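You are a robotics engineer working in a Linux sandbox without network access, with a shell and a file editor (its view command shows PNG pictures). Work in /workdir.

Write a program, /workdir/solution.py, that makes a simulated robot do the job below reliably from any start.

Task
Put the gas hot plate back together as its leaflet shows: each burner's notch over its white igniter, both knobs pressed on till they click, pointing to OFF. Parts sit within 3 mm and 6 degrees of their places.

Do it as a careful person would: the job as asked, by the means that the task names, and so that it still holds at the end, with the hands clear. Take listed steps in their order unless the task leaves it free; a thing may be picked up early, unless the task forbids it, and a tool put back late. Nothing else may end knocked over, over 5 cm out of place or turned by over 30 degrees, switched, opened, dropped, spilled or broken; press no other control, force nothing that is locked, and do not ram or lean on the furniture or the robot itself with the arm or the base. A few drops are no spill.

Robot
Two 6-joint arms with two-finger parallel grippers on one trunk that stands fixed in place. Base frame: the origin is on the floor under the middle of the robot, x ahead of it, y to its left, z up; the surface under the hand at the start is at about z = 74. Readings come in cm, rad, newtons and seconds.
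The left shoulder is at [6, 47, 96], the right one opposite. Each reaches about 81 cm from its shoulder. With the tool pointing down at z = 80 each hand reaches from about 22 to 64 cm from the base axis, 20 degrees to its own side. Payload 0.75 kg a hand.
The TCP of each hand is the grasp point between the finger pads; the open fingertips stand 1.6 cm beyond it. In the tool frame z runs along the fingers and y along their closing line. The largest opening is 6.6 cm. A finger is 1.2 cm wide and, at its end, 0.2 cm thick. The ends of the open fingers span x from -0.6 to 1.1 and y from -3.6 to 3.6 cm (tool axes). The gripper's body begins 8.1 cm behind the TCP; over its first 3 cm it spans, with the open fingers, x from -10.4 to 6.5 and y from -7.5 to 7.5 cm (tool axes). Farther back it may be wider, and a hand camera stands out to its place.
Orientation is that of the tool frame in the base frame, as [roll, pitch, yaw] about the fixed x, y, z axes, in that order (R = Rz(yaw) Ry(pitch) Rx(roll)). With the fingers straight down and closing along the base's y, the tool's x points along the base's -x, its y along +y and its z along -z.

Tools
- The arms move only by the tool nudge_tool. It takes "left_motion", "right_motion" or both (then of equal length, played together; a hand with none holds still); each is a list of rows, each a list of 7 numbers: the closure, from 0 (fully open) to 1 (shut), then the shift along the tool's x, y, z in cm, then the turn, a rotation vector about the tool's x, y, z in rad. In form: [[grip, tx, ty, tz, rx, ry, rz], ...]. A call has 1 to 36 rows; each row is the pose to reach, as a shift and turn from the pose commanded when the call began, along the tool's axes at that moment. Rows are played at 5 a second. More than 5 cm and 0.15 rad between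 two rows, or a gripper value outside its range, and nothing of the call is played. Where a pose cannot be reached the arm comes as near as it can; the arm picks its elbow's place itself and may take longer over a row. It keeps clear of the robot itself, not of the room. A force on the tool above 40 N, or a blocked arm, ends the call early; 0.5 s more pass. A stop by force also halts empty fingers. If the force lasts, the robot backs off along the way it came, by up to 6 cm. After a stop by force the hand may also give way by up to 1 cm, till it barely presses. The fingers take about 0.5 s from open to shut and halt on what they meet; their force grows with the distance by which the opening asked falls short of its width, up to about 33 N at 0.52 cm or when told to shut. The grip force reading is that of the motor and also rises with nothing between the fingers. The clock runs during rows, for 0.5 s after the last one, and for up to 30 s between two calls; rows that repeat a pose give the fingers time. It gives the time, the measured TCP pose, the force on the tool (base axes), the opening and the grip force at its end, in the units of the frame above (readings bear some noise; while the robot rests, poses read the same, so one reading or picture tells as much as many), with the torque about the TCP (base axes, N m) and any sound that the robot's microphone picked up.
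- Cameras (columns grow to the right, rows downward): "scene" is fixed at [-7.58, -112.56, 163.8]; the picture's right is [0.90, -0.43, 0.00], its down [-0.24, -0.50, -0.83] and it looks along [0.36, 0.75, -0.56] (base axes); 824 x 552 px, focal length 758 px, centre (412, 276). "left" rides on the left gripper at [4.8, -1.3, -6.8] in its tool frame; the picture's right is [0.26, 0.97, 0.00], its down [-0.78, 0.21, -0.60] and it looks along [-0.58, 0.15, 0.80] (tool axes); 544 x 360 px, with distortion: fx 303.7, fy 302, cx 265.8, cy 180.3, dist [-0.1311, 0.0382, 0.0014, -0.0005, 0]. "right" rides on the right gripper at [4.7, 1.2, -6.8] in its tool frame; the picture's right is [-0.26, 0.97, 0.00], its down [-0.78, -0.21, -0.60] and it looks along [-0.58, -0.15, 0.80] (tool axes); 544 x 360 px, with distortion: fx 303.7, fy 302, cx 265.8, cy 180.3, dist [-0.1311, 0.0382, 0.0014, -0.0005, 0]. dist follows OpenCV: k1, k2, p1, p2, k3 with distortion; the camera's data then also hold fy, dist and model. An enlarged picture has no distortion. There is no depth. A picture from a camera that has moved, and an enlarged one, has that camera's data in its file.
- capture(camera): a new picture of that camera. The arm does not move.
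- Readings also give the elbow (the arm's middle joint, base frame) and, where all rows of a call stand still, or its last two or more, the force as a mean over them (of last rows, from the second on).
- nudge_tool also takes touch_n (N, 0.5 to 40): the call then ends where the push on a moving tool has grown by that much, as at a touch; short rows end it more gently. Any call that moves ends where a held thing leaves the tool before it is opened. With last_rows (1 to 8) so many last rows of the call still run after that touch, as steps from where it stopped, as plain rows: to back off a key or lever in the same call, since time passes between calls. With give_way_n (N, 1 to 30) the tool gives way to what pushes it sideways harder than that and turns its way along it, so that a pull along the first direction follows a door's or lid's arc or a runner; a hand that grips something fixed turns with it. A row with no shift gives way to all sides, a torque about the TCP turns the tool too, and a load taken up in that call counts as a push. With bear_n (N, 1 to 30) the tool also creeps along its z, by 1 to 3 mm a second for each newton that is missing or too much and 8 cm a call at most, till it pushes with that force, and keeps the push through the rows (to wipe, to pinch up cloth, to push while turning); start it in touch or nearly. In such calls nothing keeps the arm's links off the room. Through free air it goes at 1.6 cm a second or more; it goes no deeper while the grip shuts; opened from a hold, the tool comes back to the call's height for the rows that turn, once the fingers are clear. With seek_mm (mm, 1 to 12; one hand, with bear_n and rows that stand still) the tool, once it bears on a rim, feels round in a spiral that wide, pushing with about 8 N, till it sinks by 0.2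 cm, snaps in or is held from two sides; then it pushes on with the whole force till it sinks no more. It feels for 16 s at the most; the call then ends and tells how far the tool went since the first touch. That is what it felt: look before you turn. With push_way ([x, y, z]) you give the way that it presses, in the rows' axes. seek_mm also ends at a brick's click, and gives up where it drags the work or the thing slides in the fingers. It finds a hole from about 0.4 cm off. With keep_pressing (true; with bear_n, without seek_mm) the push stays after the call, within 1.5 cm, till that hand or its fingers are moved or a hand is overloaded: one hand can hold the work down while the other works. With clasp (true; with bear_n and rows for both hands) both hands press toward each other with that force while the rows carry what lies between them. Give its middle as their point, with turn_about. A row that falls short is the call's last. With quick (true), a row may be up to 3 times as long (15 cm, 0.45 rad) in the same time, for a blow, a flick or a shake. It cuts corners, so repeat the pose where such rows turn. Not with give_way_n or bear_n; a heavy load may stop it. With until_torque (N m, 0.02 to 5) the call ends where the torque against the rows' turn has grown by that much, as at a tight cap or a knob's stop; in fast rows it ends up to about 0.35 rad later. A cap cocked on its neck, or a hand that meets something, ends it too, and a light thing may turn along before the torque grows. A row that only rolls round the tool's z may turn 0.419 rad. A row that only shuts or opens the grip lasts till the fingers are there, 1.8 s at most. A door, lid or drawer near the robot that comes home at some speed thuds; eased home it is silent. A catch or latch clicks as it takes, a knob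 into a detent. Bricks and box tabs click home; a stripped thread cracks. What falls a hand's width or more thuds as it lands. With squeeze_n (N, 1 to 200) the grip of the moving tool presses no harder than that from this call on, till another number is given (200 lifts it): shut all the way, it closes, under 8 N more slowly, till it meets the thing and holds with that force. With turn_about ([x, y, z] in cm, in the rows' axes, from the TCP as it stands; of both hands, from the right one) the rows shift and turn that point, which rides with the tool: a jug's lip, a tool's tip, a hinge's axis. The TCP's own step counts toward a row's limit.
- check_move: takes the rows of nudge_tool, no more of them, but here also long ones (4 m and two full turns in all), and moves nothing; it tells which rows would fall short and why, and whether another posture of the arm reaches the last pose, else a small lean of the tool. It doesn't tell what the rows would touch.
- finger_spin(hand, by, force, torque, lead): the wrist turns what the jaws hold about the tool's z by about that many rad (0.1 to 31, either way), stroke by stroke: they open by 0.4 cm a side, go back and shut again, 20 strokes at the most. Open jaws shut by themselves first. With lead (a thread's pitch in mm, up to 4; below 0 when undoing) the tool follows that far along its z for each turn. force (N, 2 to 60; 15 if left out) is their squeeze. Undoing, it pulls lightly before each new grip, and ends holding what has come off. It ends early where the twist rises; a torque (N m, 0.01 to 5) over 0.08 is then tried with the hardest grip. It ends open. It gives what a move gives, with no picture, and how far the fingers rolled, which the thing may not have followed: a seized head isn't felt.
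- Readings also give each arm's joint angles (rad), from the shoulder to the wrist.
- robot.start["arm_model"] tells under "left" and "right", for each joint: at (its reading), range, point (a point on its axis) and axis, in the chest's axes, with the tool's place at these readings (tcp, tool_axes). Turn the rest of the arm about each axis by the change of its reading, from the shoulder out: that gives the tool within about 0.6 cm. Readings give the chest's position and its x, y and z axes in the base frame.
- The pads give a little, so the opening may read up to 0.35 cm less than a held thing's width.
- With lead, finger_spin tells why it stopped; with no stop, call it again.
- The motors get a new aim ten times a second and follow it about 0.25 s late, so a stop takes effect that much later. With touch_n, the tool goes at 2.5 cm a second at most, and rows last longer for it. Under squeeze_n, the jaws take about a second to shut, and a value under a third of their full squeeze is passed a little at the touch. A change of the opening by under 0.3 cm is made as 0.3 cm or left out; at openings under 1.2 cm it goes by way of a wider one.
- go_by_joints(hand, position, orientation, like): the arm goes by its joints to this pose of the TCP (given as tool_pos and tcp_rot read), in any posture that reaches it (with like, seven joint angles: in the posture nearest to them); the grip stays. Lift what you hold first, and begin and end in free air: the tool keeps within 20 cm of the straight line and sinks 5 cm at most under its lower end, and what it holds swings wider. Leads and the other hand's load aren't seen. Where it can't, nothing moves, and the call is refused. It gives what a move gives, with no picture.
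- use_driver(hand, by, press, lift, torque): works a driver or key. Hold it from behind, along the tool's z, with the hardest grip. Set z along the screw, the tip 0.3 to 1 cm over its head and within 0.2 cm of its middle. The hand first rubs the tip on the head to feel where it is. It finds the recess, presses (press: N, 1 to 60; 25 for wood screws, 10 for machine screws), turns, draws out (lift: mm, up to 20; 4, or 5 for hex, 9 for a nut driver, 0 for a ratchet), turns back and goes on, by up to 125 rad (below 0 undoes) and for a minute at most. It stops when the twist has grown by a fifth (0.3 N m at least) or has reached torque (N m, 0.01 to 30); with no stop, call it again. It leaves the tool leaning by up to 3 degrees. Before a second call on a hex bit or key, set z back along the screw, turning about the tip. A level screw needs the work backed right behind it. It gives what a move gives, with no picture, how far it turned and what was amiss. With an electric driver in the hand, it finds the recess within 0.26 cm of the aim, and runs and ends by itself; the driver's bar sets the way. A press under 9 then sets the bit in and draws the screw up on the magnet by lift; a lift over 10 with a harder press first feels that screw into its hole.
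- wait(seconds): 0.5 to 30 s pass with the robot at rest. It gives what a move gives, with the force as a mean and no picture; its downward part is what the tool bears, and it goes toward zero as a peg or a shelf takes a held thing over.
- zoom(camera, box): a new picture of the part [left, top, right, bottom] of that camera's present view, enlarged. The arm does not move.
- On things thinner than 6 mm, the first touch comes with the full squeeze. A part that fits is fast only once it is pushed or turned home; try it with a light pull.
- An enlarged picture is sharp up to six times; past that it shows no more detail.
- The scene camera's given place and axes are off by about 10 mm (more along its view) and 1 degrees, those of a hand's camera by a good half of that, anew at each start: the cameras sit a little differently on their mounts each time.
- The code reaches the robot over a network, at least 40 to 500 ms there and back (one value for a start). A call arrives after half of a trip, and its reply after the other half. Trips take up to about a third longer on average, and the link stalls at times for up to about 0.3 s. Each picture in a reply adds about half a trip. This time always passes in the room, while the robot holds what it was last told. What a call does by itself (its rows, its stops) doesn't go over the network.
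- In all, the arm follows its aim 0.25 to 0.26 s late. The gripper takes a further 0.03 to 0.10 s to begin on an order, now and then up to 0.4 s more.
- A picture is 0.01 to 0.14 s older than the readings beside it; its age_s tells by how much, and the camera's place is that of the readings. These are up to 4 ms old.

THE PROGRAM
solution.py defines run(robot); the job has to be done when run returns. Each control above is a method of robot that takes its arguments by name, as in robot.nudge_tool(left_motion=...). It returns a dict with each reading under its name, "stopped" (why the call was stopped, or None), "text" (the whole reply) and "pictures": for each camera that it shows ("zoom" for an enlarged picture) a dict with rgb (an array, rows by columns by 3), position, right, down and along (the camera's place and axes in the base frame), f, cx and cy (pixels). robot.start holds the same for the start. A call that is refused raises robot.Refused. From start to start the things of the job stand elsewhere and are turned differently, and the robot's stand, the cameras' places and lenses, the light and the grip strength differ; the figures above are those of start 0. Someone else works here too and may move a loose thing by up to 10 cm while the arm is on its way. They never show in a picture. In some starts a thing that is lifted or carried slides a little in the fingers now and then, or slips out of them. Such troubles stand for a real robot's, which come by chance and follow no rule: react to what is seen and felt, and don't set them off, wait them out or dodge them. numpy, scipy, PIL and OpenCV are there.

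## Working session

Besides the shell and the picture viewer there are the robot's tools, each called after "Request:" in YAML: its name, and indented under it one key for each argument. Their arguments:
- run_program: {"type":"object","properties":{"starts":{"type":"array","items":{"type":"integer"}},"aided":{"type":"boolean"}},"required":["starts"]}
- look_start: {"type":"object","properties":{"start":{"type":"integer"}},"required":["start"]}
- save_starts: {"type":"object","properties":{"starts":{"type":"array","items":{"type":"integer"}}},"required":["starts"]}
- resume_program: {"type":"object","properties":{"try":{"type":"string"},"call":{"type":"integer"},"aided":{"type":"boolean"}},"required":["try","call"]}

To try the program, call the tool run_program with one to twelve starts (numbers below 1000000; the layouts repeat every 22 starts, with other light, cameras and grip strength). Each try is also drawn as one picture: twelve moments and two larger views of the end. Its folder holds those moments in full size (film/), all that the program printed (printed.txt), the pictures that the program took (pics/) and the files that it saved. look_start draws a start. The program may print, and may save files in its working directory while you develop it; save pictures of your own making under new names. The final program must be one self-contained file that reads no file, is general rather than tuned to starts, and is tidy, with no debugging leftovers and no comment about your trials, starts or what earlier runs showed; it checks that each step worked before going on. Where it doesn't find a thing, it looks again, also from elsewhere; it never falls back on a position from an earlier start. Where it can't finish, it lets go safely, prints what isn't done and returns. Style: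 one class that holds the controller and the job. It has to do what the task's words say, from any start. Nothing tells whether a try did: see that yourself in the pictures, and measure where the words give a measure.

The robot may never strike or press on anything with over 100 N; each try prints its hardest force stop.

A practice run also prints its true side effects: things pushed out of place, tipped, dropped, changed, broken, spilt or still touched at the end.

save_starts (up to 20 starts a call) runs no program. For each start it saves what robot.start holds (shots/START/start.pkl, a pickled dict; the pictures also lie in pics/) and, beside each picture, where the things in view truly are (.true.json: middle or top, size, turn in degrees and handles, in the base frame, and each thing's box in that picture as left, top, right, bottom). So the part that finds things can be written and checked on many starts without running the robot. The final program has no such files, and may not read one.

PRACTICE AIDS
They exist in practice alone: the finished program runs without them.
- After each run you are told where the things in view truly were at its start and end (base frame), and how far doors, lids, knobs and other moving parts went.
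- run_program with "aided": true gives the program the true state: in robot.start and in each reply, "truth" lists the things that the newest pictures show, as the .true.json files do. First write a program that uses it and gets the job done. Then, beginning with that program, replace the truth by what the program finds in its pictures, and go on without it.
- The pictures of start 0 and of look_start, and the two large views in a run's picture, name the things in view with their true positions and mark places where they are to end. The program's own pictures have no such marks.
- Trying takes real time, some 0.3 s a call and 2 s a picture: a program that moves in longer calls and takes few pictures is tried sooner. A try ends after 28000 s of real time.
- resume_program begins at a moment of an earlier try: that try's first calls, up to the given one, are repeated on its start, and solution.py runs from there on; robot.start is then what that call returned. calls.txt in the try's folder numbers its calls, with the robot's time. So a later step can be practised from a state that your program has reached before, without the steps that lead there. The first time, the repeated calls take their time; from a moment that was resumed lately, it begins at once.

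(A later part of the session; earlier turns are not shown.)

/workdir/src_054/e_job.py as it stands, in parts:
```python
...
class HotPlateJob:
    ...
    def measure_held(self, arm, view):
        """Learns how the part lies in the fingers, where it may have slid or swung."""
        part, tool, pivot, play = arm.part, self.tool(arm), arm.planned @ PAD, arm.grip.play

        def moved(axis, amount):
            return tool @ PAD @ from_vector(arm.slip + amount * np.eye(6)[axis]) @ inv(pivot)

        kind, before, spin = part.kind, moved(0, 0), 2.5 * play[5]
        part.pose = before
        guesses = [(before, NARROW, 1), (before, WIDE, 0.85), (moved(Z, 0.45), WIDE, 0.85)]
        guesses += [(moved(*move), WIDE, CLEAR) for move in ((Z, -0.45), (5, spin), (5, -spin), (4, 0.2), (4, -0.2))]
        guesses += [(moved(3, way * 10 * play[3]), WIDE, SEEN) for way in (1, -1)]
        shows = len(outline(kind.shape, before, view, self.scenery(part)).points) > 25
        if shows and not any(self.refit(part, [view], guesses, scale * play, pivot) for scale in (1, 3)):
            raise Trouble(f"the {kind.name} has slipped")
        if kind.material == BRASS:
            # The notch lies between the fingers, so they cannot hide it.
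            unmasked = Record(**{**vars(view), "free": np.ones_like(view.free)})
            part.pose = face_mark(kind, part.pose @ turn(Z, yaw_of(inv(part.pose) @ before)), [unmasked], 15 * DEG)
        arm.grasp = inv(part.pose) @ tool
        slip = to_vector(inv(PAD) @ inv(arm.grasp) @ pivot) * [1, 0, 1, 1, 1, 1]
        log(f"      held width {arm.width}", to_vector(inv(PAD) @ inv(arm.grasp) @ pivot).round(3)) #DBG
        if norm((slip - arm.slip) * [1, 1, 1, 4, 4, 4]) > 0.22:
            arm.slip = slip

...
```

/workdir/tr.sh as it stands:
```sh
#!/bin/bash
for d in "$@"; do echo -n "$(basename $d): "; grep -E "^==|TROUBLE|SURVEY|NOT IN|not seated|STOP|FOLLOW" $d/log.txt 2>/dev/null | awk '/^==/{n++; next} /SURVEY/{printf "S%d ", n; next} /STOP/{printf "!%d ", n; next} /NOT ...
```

Request:
run_program:
  starts: [110,111,112,113,114,115,116,117,118,120,121,122]

```text
start 110: the program ran to its end; ended at 2843 s after 892 calls; force stops 0; side effects: none; picture: runs/055_start110/film.png
truly, at the start (base frame, cm): gas hot plate middle [56.4, -4.9, 79.1], turned -89.0 degrees; drip pan middle [45.3, 27.5, 75.9], turned 78.0 degrees; large burner middle [34.0, 13.7, 76.2], turned 78.0 degrees; large burner cap middle [34.8, 4.9, 75.8], turned 161.0 degrees; burner grate middle [62.5, 24.9, 76.7], turned 180.0 degrees; drip pan middle [40.7, -43.3, 75.9], turned 106.0 degrees; small burner middle [36.3, -28.5, 76.2], turned -135.0 degrees; small burner cap middle [34.7, -14.4, 75.8], turned 96.0 degrees; burner grate middle [58.4, -38.5, 77.3], turned 89.0 degrees; burner knob middle [37.1, -7.9, 76.5], turned -175.0 degrees; burner knob middle [31.3, -6.6, 76.0], turned 134.0 degrees; hot plate board middle [50.1, -5.0, 74.6],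 turned -89.0 degrees
truly, at the end (base frame, cm): gas hot plate middle [56.4, -4.9, 79.1], turned -89.0 degrees; drip pan middle [58.2, 4.6, 81.5], turned -32.0 degrees; large burner middle [58.2, 4.6, 82.4], turned -89.0 degrees; large burner cap middle [58.2, 4.5, 83.4], turned 102.0 degrees; burner grate middle [58.2, 4.7, 82.9], turned -179.0 degrees; drip pan middle [58.6, -14.2, 81.5], turned -7.0 degrees; small burner middle [58.6, -14.3, 82.4], turned -90.0 degrees; small burner cap middle [58.6, -14.3, 83.4], turned -176.0 degrees; burner grate middle [58.8, -14.2, 82.9], turned -179.0 degrees; burner knob middle [47.1, 4.4, 82.4], turned -88.0 degrees; burner knob middle [47.6, -14.6, 82.4], turned -88.0 degrees
Trying again: the left arm stopped: stopped in row 9 (left hand): the held thing left the tool; the commanded pose is now the measured one.
The hot plate is together.

start 111: the program ran to its end; ended at 2752 s after 937 calls; force stops 1, the hardest at 40 N; side effects: none; picture: runs/055_start111/film.png
truly, at the start (base frame, cm): gas hot plate middle [62.1, -10.8, 79.1], turned -91.0 degrees; drip pan middle [46.9, 24.7, 75.9], turned -75.0 degrees; large burner middle [38.0, 7.7, 76.0], turned -115.0 degrees; large burner cap middle [44.0, -0.5, 75.8], turned -91.0 degrees; burner grate middle [64.2, 26.1, 77.3], turned -104.0 degrees; drip pan middle [41.6, -47.0, 75.9], turned 148.0 degrees; small burner middle [56.8, -35.3, 76.2], turned -175.0 degrees; small burner cap middle [43.6, -21.9, 75.8], turned -91.0 degrees; burner grate middle [62.8, -46.6, 77.3], turned 1.0 degrees; burner knob middle [47.1, -8.9, 76.5], turned 100.0 degrees; burner knob middle [40.0, -12.5, 76.5], turned -88.0 degrees; hot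 plate board middle [55.8, -10.7, 74.6], turned -91.0 degrees
truly, at the end (base frame, cm): gas hot plate middle [62.1, -10.8, 79.1], turned -91.0 degrees; drip pan middle [64.4, -1.4, 81.5], turned -27.0 degrees; large burner middle [64.3, -1.3, 82.4], turned -89.0 degrees; large burner cap middle [64.2, -1.3, 83.4], turned -61.0 degrees; burner grate middle [64.3, -1.3, 82.9], turned 179.0 degrees; drip pan middle [63.8, -20.3, 81.5], turned -25.0 degrees; small burner middle [63.9, -20.3, 82.4], turned -92.0 degrees; small burner cap middle [63.8, -20.3, 83.4], turned -33.0 degrees; burner grate middle [64.0, -20.3, 82.9], turned 89.0 degrees; burner knob middle [52.9, -20.1, 82.4], turned -90.0 degrees; burner knob middle [53.2, -1.1, 82.4], turned -92.0 degrees
Trying again: the knob does not go into its place.
The hot plate is together.

start 112: the program ran to its end; ended at 2768 s after 881 calls; force stops 0; side effects: none; picture: runs/055_start112/film.png
truly, at the start (base frame, cm): gas hot plate middle [52.9, 3.4, 79.1], turned -90.0 degrees; drip pan middle [35.6, 37.2, 75.9], turned 14.0 degrees; large burner middle [34.7, 22.5, 76.2], turned -130.0 degrees; large burner cap middle [33.8, 9.3, 75.8], turned -60.0 degrees; burner grate middle [55.8, 44.4, 76.7], turned -50.0 degrees; drip pan middle [34.5, -30.9, 75.9], turned 2.0 degrees; small burner middle [34.6, -15.5, 76.2], turned -50.0 degrees; small burner cap middle [34.6, -7.9, 75.8], turned -90.0 degrees; burner grate middle [53.0, -37.7, 76.7], turned 168.0 degrees; burner knob middle [27.8, -7.7, 76.0], turned 21.0 degrees; burner knob middle [29.5, -1.2, 76.5], turned -20.0 degrees; hot plate board middle [46.6, 3.5, 74.6], turned -90.0 degrees
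truly, at the end (base frame, cm): gas hot plate middle [53.0, 3.4, 79.1], turned -90.0 degrees; drip pan middle [54.9, 13.0, 81.5], turned -146.0 degrees; large burner middle [55.1, 12.9, 82.4], turned -89.0 degrees; large burner cap middle [55.1, 12.9, 83.4], turned -117.0 degrees; burner grate middle [55.0, 12.8, 82.9], turned 180.0 degrees; drip pan middle [55.0, -6.0, 81.5], turned -134.0 degrees; small burner middle [54.9, -6.0, 82.4], turned -90.0 degrees; small burner cap middle [54.9, -6.0, 83.4], turned -30.0 degrees; burner grate middle [54.9, -6.0, 82.9], turned 90.0 degrees; burner knob middle [43.8, -6.0, 82.4], turned -90.0 degrees; burner knob middle [43.9, 13.0, 82.4], turned -90.0 degrees
Trying again: the drip pan is no longer where it lay.
The hot plate is together.

start 113: the program ran to its end; ended at 2382 s after 812 calls; force stops 0; side effects: none; picture: runs/055_start113/film.png
truly, at the start (base frame, cm): gas hot plate middle [61.0, -1.0, 79.1], turned -90.0 degrees; drip pan middle [44.1, 35.0, 75.9], turned 140.0 degrees; large burner middle [38.4, 18.4, 76.2], turned 49.0 degrees; large burner cap middle [42.8, 9.1, 75.8], turned -90.0 degrees; burner grate middle [65.6, 31.9, 77.3], turned -14.0 degrees; drip pan middle [45.5, -35.4, 75.9], turned 21.0 degrees; small burner middle [40.1, -21.5, 76.2], turned -157.0 degrees; small burner cap middle [39.8, -12.5, 75.8], turned -114.0 degrees; burner grate middle [67.1, -28.8, 76.7], turned 90.0 degrees; burner knob middle [35.9, -5.3, 76.0], turned 110.0 degrees; burner knob middle [42.7, -5.3, 76.5], turned -20.0 degrees; hot plate board middle [54.7, -0.9, 74.6], turned -90.0 degrees
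truly, at the end (base frame, cm): gas hot plate middle [61.0, -1.0, 79.1], turned -90.0 degrees; drip pan middle [63.0, 8.6, 81.5], turned -106.0 degrees; large burner middle [63.1, 8.5, 82.4], turned -91.0 degrees; large burner cap middle [63.0, 8.4, 83.4], turned -136.0 degrees; burner grate middle [63.1, 8.4, 82.9], turned 0.0 degrees; drip pan middle [62.9, -10.6, 81.5], turned -92.0 degrees; small burner middle [62.9, -10.4, 82.4], turned -90.0 degrees; small burner cap middle [63.0, -10.4, 83.4], turned -54.0 degrees; burner grate middle [63.0, -10.5, 82.9], turned 89.0 degrees; burner knob middle [51.9, -10.4, 82.4], turned -90.0 degrees; burner knob middle [52.0, 8.6, 82.4], turned -89.0 degrees
Trying again: the large burner is no longer where it lay.
The hot plate is together.

start 114: the program ran to its end; ended at 2492 s after 893 calls; force stops 0; side effects: none; picture: runs/055_start114/film.png
truly, at the start (base frame, cm): gas hot plate middle [52.8, -5.6, 79.1], turned -89.0 degrees; drip pan middle [33.7, 29.7, 75.9], turned -113.0 degrees; large burner middle [34.1, 13.0, 76.2], turned -129.0 degrees; large burner cap middle [34.3, 4.0, 75.8], turned -89.0 degrees; burner grate middle [51.3, 30.6, 77.3], turned -88.0 degrees; drip pan middle [38.2, -39.1, 75.9], turned 102.0 degrees; small burner middle [31.8, -27.5, 76.2], turned -35.0 degrees; small burner cap middle [29.4, -17.0, 75.8], turned 155.0 degrees; burner grate middle [55.8, -36.5, 77.3], turned -89.0 degrees; burner knob middle [27.4, 2.3, 76.0], turned -89.0 degrees; burner knob middle [27.8, -3.8, 76.0], turned 160.0 degrees; hot plate board middle [46.6, -5.7, 74.6], turned -89.0 degrees; soap dispenser leaflet middle [76.9, -12.0, 87.3], turned -90.0 degrees
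truly, at the end (base frame, cm): gas hot plate middle [52.9, -5.6, 79.1], turned -89.0 degrees; drip pan middle [54.6, 3.9, 81.5], turned 68.0 degrees; large burner middle [54.6, 4.0, 82.4], turned -89.0 degrees; large burner cap middle [54.6, 4.0, 83.4], turned -148.0 degrees; burner grate middle [54.6, 3.9, 82.9], turned -179.0 degrees; drip pan middle [55.2, -15.0, 81.5], turned 5.0 degrees; small burner middle [55.1, -15.0, 82.4], turned -88.0 degrees; small burner cap middle [55.0, -14.9, 83.4], turned -9.0 degrees; burner grate middle [55.2, -14.9, 82.9], turned 1.0 degrees; burner knob middle [43.5, 3.7, 82.4], turned -88.0 degrees; burner knob middle [44.0, -15.3, 82.4], turned -88.0 degrees
Trying again: the left arm stopped: stopped in row 9 (left hand): the held thing left the tool; the commanded pose is now the measured one.
The hot plate is together.

start 115: the program ran to its end; ended at 2396 s after 747 calls; force stops 0; side effects: none; picture: runs/055_start115/film.png
truly, at the start (base frame, cm): gas hot plate middle [52.6, 1.1, 79.1], turned -89.0 degrees; drip pan middle [32.3, 36.9, 75.9], turned 123.0 degrees; large burner middle [34.5, 18.9, 76.2], turned -14.0 degrees; large burner cap middle [34.2, 10.9, 75.8], turned -89.0 degrees; burner grate middle [55.3, 34.8, 77.3], turned -116.0 degrees; drip pan middle [32.8, -33.9, 75.9], turned -121.0 degrees; small burner middle [31.5, -18.1, 76.2], turned 59.0 degrees; small burner cap middle [31.3, -10.3, 75.8], turned -16.0 degrees; burner grate middle [55.9, -39.2, 76.7], turned 15.0 degrees; burner knob middle [33.2, 3.8, 76.5], turned 7.0 degrees; burner knob middle [34.3, -3.5, 76.5], turned -19.0 degrees; hot plate board middle [46.3, 1.1, 74.6], turned -89.0 degrees
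truly, at the end (base frame, cm): gas hot plate middle [52.6, 1.1, 79.1], turned -89.0 degrees; drip pan middle [54.4, 10.6, 81.5], turned -104.0 degrees; large burner middle [54.5, 10.7, 82.4], turned -90.0 degrees; large burner cap middle [54.4, 10.6, 83.4], turned -133.0 degrees; burner grate middle [54.4, 10.7, 82.9], turned -89.0 degrees; drip pan middle [54.6, -8.3, 81.5], turned 95.0 degrees; small burner middle [54.7, -8.3, 82.4], turned -89.0 degrees; small burner cap middle [54.7, -8.3, 83.4], turned -120.0 degrees; burner grate middle [54.6, -8.3, 82.9], turned 1.0 degrees; burner knob middle [43.4, 10.5, 82.4], turned -89.0 degrees; burner knob middle [43.6, -8.5, 82.4], turned -89.0 degrees
Trying again: the small cap is no longer where it lay.
The hot plate is together.

start 116: the program ran to its end; ended at 2670 s after 764 calls; force stops 0; side effects: none; picture: runs/055_start116/film.png
truly, at the start (base frame, cm): gas hot plate middle [63.0, -3.9, 79.1], turned -91.0 degrees; drip pan middle [46.6, 36.9, 75.9], turned -132.0 degrees; large burner middle [51.6, 20.7, 76.2], turned -93.0 degrees; large burner cap middle [42.4, 17.8, 75.8], turned -63.0 degrees; burner grate middle [68.1, 30.2, 77.3], turned 86.0 degrees; drip pan middle [45.5, -34.9, 75.9], turned 179.0 degrees; small burner middle [39.2, -23.8, 76.2], turned 126.0 degrees; small burner cap middle [44.5, -15.1, 75.8], turned -91.0 degrees; burner grate middle [65.9, -37.3, 77.3], turned 74.0 degrees; burner knob middle [37.8, 0.3, 76.0], turned 77.0 degrees; burner knob middle [39.4, -9.1, 76.5], turned 142.0 degrees; hot plate board middle [56.7, -3.8, 74.6], turned -91.0 degrees
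truly, at the end (base frame, cm): gas hot plate middle [63.0, -3.9, 79.1], turned -91.0 degrees; drip pan middle [65.0, 5.7, 81.5], turned -42.0 degrees; large burner middle [65.0, 5.6, 82.4], turned -91.0 degrees; large burner cap middle [65.0, 5.6, 83.4], turned 12.0 degrees; burner grate middle [65.1, 5.6, 82.9], turned 89.0 degrees; drip pan middle [64.8, -13.4, 81.5], turned 73.0 degrees; small burner middle [64.9, -13.3, 82.4], turned -90.0 degrees; small burner cap middle [64.9, -13.3, 83.4], turned -30.0 degrees; burner grate middle [64.9, -13.3, 82.9], turned 89.0 degrees; burner knob middle [54.0, 5.7, 82.4], turned -89.0 degrees; burner knob middle [53.8, -13.3, 82.4], turned -90.0 degrees
The hot plate is together.

start 117: the program ran to its end; ended at 2527 s after 865 calls; force stops 0; side effects: none; picture: runs/055_start117/film.png
truly, at the start (base frame, cm): gas hot plate middle [52.9, -2.0, 79.1], turned 88.0 degrees; drip pan middle [36.0, 36.4, 75.9], turned 100.0 degrees; large burner middle [33.9, 20.1, 76.2], turned -130.0 degrees; large burner cap middle [33.8, 11.1, 75.8], turned -90.0 degrees; burner grate middle [52.3, 40.5, 76.7], turned -173.0 degrees; drip pan middle [40.0, -31.1, 75.9], turned -110.0 degrees; small burner middle [33.7, -17.9, 76.2], turned -50.0 degrees; small burner cap middle [33.7, -10.3, 75.8], turned -90.0 degrees; burner grate middle [57.3, -34.5, 77.3], turned 80.0 degrees; burner knob middle [27.0, 9.6, 76.0], turned 25.0 degrees; burner knob middle [31.3, -4.5, 76.5], turned 23.0 degrees; hot plate board middle [45.8, 1.0, 74.6], turned -90.0 degrees
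truly, at the end (base frame, cm): gas hot plate middle [52.9, -2.0, 79.1], turned 88.0 degrees; drip pan middle [51.2, 7.5, 81.5], turned -69.0 degrees; large burner middle [50.6, -11.5, 82.4], turned 88.0 degrees; large burner cap middle [50.6, -11.4, 83.4], turned -92.0 degrees; burner grate middle [51.2, 7.5, 82.9], turned -92.0 degrees; drip pan middle [50.5, -11.5, 81.5], turned 108.0 degrees; small burner middle [51.2, 7.5, 82.4], turned 88.0 degrees; small burner cap middle [51.2, 7.5, 83.4], turned -63.0 degrees; burner grate middle [50.6, -11.4, 82.9], turned 178.0 degrees; burner knob middle [62.4, 7.1, 82.4], turned 89.0 degrees; burner knob middle [61.7, -11.8, 82.4], turned 88.0 degrees
Trying again: the knob is no longer where it lay.
The hot plate is together.

start 118: the program ran to its end; ended at 2281 s after 784 calls; force stops 0; side effects: none; picture: runs/055_start118/film.png
truly, at the start (base frame, cm): gas hot plate middle [53.7, -7.1, 79.1], turned -90.0 degrees; drip pan middle [38.2, 31.3, 75.9], turned -76.0 degrees; large burner middle [32.8, 12.2, 76.2], turned 99.0 degrees; large burner cap middle [35.5, 3.0, 75.8], turned -90.0 degrees; burner grate middle [56.1, 23.9, 77.3], turned -90.0 degrees; drip pan middle [34.8, -44.1, 75.9], turned -180.0 degrees; small burner middle [42.3, -34.1, 76.2], turned 101.0 degrees; small burner cap middle [31.4, -26.9, 75.8], turned -111.0 degrees; burner grate middle [56.9, -47.2, 76.7], turned -17.0 degrees; burner knob middle [44.3, 18.7, 76.5], turned 88.0 degrees; burner knob middle [32.8, -12.8, 76.5], turned -179.0 degrees; hot plate board middle [47.4, -7.0, 74.6], turned -90.0 degrees
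truly, at the end (base frame, cm): gas hot plate middle [53.8, -7.1, 79.1], turned -90.0 degrees; drip pan middle [55.7, 2.4, 81.5], turned 97.0 degrees; large burner middle [55.8, 2.4, 82.4], turned -91.0 degrees; large burner cap middle [55.7, 2.5, 83.4], turned -148.0 degrees; burner grate middle [55.8, 2.3, 82.9], turned -90.0 degrees; drip pan middle [55.6, -16.5, 81.5], turned 72.0 degrees; small burner middle [55.7, -16.6, 82.4], turned -91.0 degrees; small burner cap middle [55.7, -16.6, 83.4], turned 128.0 degrees; burner grate middle [55.8, -16.5, 82.9], turned 90.0 degrees; burner knob middle [44.7, 2.5, 82.4], turned -90.0 degrees; burner knob middle [44.6, -16.5, 82.4], turned -90.0 degrees
Trying again: the right arm stopped: stopped in row 8 (right hand): the held thing left the tool; the commanded pose is now the measured one.
The hot plate is together.

start 120: the program ran to its end; ended at 2547 s after 807 calls; force stops 0; side effects: none; picture: runs/055_start120/film.png
truly, at the start (base frame, cm): gas hot plate middle [56.8, 3.0, 79.1], turned -90.0 degrees; drip pan middle [36.4, 40.8, 75.9], turned 169.0 degrees; large burner middle [45.6, 28.9, 76.2], turned -75.0 degrees; large burner cap middle [35.9, 11.3, 75.8], turned 20.0 degrees; burner grate middle [61.9, 39.6, 77.3], turned -84.0 degrees; drip pan middle [36.0, -32.1, 75.9], turned -118.0 degrees; small burner middle [56.6, -22.1, 76.2], turned -75.0 degrees; small burner cap middle [34.0, -3.8, 75.8], turned 60.0 degrees; burner grate middle [62.0, -36.7, 76.7], turned -19.0 degrees; burner knob middle [35.5, 3.9, 76.5], turned 84.0 degrees; burner knob middle [31.6, -16.7, 76.0], turned -125.0 degrees; hot plate board middle [50.5, 3.0, 74.6], turned -90.0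 degrees
truly, at the end (base frame, cm): gas hot plate middle [56.8, 3.0, 79.1], turned -90.0 degrees; drip pan middle [58.7, 12.5, 81.5], turned -45.0 degrees; large burner middle [58.8, 12.5, 82.4], turned -90.0 degrees; large burner cap middle [58.9, 12.4, 83.4], turned -41.0 degrees; burner grate middle [58.8, 12.5, 82.9], turned -90.0 degrees; drip pan middle [58.8, -6.5, 81.5], turned 85.0 degrees; small burner middle [58.8, -6.4, 82.4], turned -91.0 degrees; small burner cap middle [58.8, -6.5, 83.4], turned -1.0 degrees; burner grate middle [58.8, -6.5, 82.9], turned 0.0 degrees; burner knob middle [47.7, 12.5, 82.4], turned -90.0 degrees; burner knob middle [47.7, -6.5, 82.4], turned -90.0 degrees
The hot plate is together.

start 121: the program ran to its end; ended at 2870 s after 876 calls; force stops 1, the hardest at 40 N; side effects: none; picture: runs/055_start121/film.png
truly, at the start (base frame, cm): gas hot plate middle [56.5, -4.9, 79.1], turned -89.0 degrees; drip pan middle [36.7, 32.8, 75.9], turned -70.0 degrees; large burner middle [34.7, 13.2, 76.2], turned 33.0 degrees; large burner cap middle [38.1, 4.8, 75.8], turned -89.0 degrees; burner grate middle [58.3, 29.1, 77.3], turned -92.0 degrees; drip pan middle [40.6, -44.7, 75.9], turned -107.0 degrees; small burner middle [36.9, -25.8, 76.2], turned -85.0 degrees; small burner cap middle [40.9, -15.4, 75.8], turned -88.0 degrees; burner grate middle [63.1, -33.6, 76.7], turned 6.0 degrees; burner knob middle [31.3, 3.0, 76.0], turned 20.0 degrees; burner knob middle [31.5, -6.5, 76.0], turned 28.0 degrees; hot plate board middle [50.2, -5.0, 74.6], turned -89.0 degrees
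truly, at the end (base frame, cm): gas hot plate middle [56.6, -4.8, 79.1], turned -89.0 degrees; drip pan middle [58.4, 4.7, 81.5], turned 99.0 degrees; large burner middle [58.4, 4.7, 82.4], turned -89.0 degrees; large burner cap middle [58.4, 4.7, 83.4], turned -132.0 degrees; burner grate middle [58.4, 4.7, 82.9], turned -89.0 degrees; drip pan middle [58.7, -14.4, 81.5], turned 70.0 degrees; small burner middle [58.7, -14.3, 82.4], turned -90.0 degrees; small burner cap middle [58.7, -14.3, 83.4], turned -57.0 degrees; burner grate middle [58.7, -14.3, 82.9], turned 1.0 degrees; burner knob middle [47.7, -14.5, 82.4], turned -89.0 degrees; burner knob middle [47.3, 4.5, 82.4], turned -89.0 degrees
The hot plate is together.

start 122: the program ran to its end; ended at 2438 s after 799 calls; force stops 0; side effects: none; picture: runs/055_start122/film.png
truly, at the start (base frame, cm): gas hot plate middle [52.8, -8.3, 79.1], turned -89.0 degrees; drip pan middle [33.3, 32.0, 75.9], turned 46.0 degrees; large burner middle [34.2, 13.4, 76.2], turned 171.0 degrees; large burner cap middle [31.8, 0.2, 75.8], turned 86.0 degrees; burner grate middle [54.5, 28.2, 77.3], turned 98.0 degrees; drip pan middle [33.2, -44.1, 75.9], turned 149.0 degrees; small burner middle [30.4, -27.6, 76.2], turned -131.0 degrees; small burner cap middle [34.8, -20.2, 75.8], turned -89.0 degrees; burner grate middle [57.1, -36.8, 77.3], turned -92.0 degrees; burner knob middle [49.1, 14.7, 76.5], turned 83.0 degrees; burner knob middle [32.5, -9.2, 76.5], turned -65.0 degrees; hot plate board middle [46.5, -8.5, 74.6], turned -89.0 degrees
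truly, at the end (base frame, cm): gas hot plate middle [52.8, -8.3, 79.1], turned -89.0 degrees; drip pan middle [54.5, 1.3, 81.5], turned -133.0 degrees; large burner middle [54.5, 1.2, 82.4], turned -89.0 degrees; large burner cap middle [54.5, 1.2, 83.4], turned 116.0 degrees; burner grate middle [54.5, 1.2, 82.9], turned 92.0 degrees; drip pan middle [55.0, -17.7, 81.5], turned 53.0 degrees; small burner middle [55.0, -17.7, 82.4], turned -88.0 degrees; small burner cap middle [55.0, -17.8, 83.4], turned -59.0 degrees; burner grate middle [55.1, -17.7, 82.9], turned 1.0 degrees; burner knob middle [43.9, -18.0, 82.4], turned -88.0 degrees; burner knob middle [43.5, 1.0, 82.4], turned -88.0 degrees
The hot plate is together.
```

```bash
cd /workdir; ./tr.sh runs/055_*; grep -E "^==|plan|place tip|lower|NOT IN|TROUBLE|held|press|seat error|lay at|STOP|heard" runs/055_start111/log.txt | awk '/^==/{n++} n==1||n==2' | awk '{$1=$1};1' | sed 's/\[ /[/g; s/held width/hw/' | cut -c1-62 | paste -sd'|' | cut -c1-5500
```

```text
055_start110: S0 !13 [13 left arm stopped: stopped in row 9 (left] S13 [14    FOLLOWED plate [55.15 -4.9  80.93] 1.] 
055_start111: S0 r1 N1 !1 N1 [1 knob does not go into its place] r5 N5 r13 
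055_start112: S0 r2 [4 drip pan is no longer where it lay] S4 r5 r6 
055_start113: S0 r1 [5 large burner is no longer where it lay] S5 
055_start114: S0 r1 r2 r6 !13 [13 left arm stopped: stopped in row 9 (left] S13 
055_start115: S0 [12 small cap is no longer where it lay] 
055_start116: S0 
055_start117: S0 r2 [2 knob is no longer where it lay] S2 N2 r5 
055_start118: S0 !12 [12 right arm stopped: stopped in row 8 (rig] S12 
055_start120: S0 r2 [3    FOLLOWED plate [55.86  2.18 80.96] -0] 
055_start121: S0 r1 !1 r2 r6 
055_start122: S0 r1 r2 S13 
== knob 9.5 731.7|plan cost 8.6 right w1.2 lean 16 [51.573 -34.676] [inf inf inf|lower 0.11 [0.04 0.13 0.23] [2.5, 2.1, 4.5]|lower -0.09 [-0.01 0.12 0.07] [1.9, 1.5, 6.1]|hw 1.08 [-0.017 -0.006 -0.026 0.001 0.005 0. ]|lower -0.1 [0.04 -0.03 0.08] [-0.2, -0.8, 4.8]|lower -0.3 [0.03 -0.03 -0.01] [-4.8, -2.0, 7.6]|plan cost 5.1 right w1.2 lean 43 None [inf inf 5.1 inf]|lower 0.22 [-0.26 -0.21 -0.01] [-5.5, -6.3, 6.3]|hw 1.09 [0.192 -0.008 0.177 -0. -0. -0.001]|place tip 0 [0.94 0.95 0.95 -0.75 0.94 -1.81]|hw 1.08 [0.199 -0.013 0.167 -0. -0.001 -0.001]|hw 1.08 [0.204 -0.012 0.158 -0. -0.002 -0.001]|hw 1.08 [0.204 -0.013 0.155 -0. -0.001 -0.001]|hw 1.08 [0.205 -0.014 0.15 0. -0.001 -0.001]|lower -0.05 [0.02 0.08 0.81] [-7.8, -9.5, 10.3]|lower -0.74 [0.05 0.09 0.77] [-5.4, -2.4, 15.6]|lower -0.87 [0.06 0.09 0.77] [-9.0, -5.8, 15.5]|NOT IN|place tip 0 [0.94 0.96 0.95 -0.75 0.94 -1.81]|hw 1.08 [0.204 -0.012 0.096 -0. 0.004 -0.001]|hw 1.08 [0.184 -0.01 0.124 -0. 0.003 -0.002]|hw 1.08 [0.186 -0.011 0.131 -0. 0.002 -0.001]|hw 1.08 [0.188 -0.011 0.125 -0. 0.001 -0.001]|lower -0.03 [-0.01 0.07 0.11] [-2.4, -3.2, 4.6]|lower -0.23 [0.02 0.08 0.09] [2.3, 4.0, 4.8]|lower -0.43 [0.04 0.09 0.08] [-1.6, -2.2, 6.6]|lower -0.63 [0.07 0.07 0.06] [-4.2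, -5.7, 9.4]|press -0.93 [0.07 0.06 0.04] [-0.4, 2.8, 11.8]|press -1.23 [0.07 0.07 0.01] [1.2, 8.0, 14.0]|press -1.53 [0.09 0.08 0.02] [-3.0, 2.9, 15.6]|press -1.83 [0.1 0.08 0.02] [-10.1, -6.8, 17.8]|press -2.13 [0.11 0.09 0.02] [-13.2, -10.3, 19.9]|press -2.43 [0.13 0.1 0.01] [-20.7, -19.9, 21.5]|STOP stopped in row 2 (right hand): the force on the tool pass|NOT IN|TROUBLE the knob does not go into its place|lay at [46.054 -7.076 75.321] tilt 0 [0.99 0.78 1.55 -1.06 0.7|lower -0.13 [-0.03 -0.02 0.01] [-3.8, -5.2, 6.4]|plan cost 5.6 right w1.2 lean 43 None [inf inf 5.6 inf]|lower 0.12 [-0.16 -0.06 0.02] [-4.0, -5.5, 5.9]|hw 1.09 [0.218 -0.006 0.097 -0. -0.001 -0.001]|place tip 0 [0.94 0.96 0.95 -0.75 0.94 -1.81]|hw 1.09 [0.214 -0.011 0.11 0. -0.002 -0. ]|hw 1.08 [0.219 -0.012 0.102 0. -0.001 -0. ]|lower 0.03 [0.02 0.03 0.23] [1.8, 3.3, 4.2]|lower -0.17 [0.04 0.04 0.07] [2.5, 3.2, 4.7]|press -0.47 [0.06 0.04 0.06] [1.4, 2.6, 7.3]|press -0.77 [0.07 0.05 0.05] [-2.5, -0.5, 10.0]|press -1.07 [0.08 0.05 0.03] [-1.8, 1.9, 13.4]|press -1.37 [0.09 0.06 0.02] [-8.8, -7.3, 14.8]|press -1.67 [0.1 0.08 0.02] [-7.8, -4.3, 16.7]|press -1.97 [0.12 0.09 0. ] [-17.5, -16.1, 19.6]|press -2.27 [0.13 0.09 -0.01] [-15.8, -12.2, 21.1]|press -2.57 [0.16 0.12 -0.04] [-16.9, -13.6, 22.4]|heard: snap|press -2.87 [0.16 0.13 -0.1 ] [-16.5, -10.6, 23.8]|seat error [0.02 0.02 -0.03] tilt 0.2 yaw -0.8|== knob -9.5 1084.9|plan cost 0.7 right w1.2 lean 13 None [inf inf 0.7 inf]|lower 0.11 [0.01 0.07 0.15] [2.6, -0.5, 5.6]|lower -0.09 [-0.01 0.1 0.02] [1.0, -0.8, 4.3]|hw 1.09 [-0.069 -0.022 -0.044 -0.001 -0.002 -0.001]|place tip 0 [0.55 0.64 1.37 -0.12 0.96 -2.51]|hw 1.08 [-0.068 -0.023 -0.042 -0. -0.003 -0. ]|hw 1.08 [-0.069 -0.022 -0.045 -0.001 -0.002 0.012]|hw 1.08 [-0.066 -0.022 -0.046 -0.001 -0.002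 0.012]|lower 0.02 [0.05 0.09 0.76] [0.4, 0.1, 15.8]|lower -0.63 [0.04 0.07 0.02] [-0.7, -0.6, 13.4]|press -0.93 [0.06 0.06 -0.01] [0.8, 0.7, 19.1]|press -1.23 [0.06 0.06 -0.02] [-1.2, 0.1, 21.1]|heard: snap|press -1.53 [0.03 0.03 -0.12] [-5.8, -3.0, 23.2]|seat error [-0.02 0.02 -0.05] tilt 0.4 yaw 0.1
```

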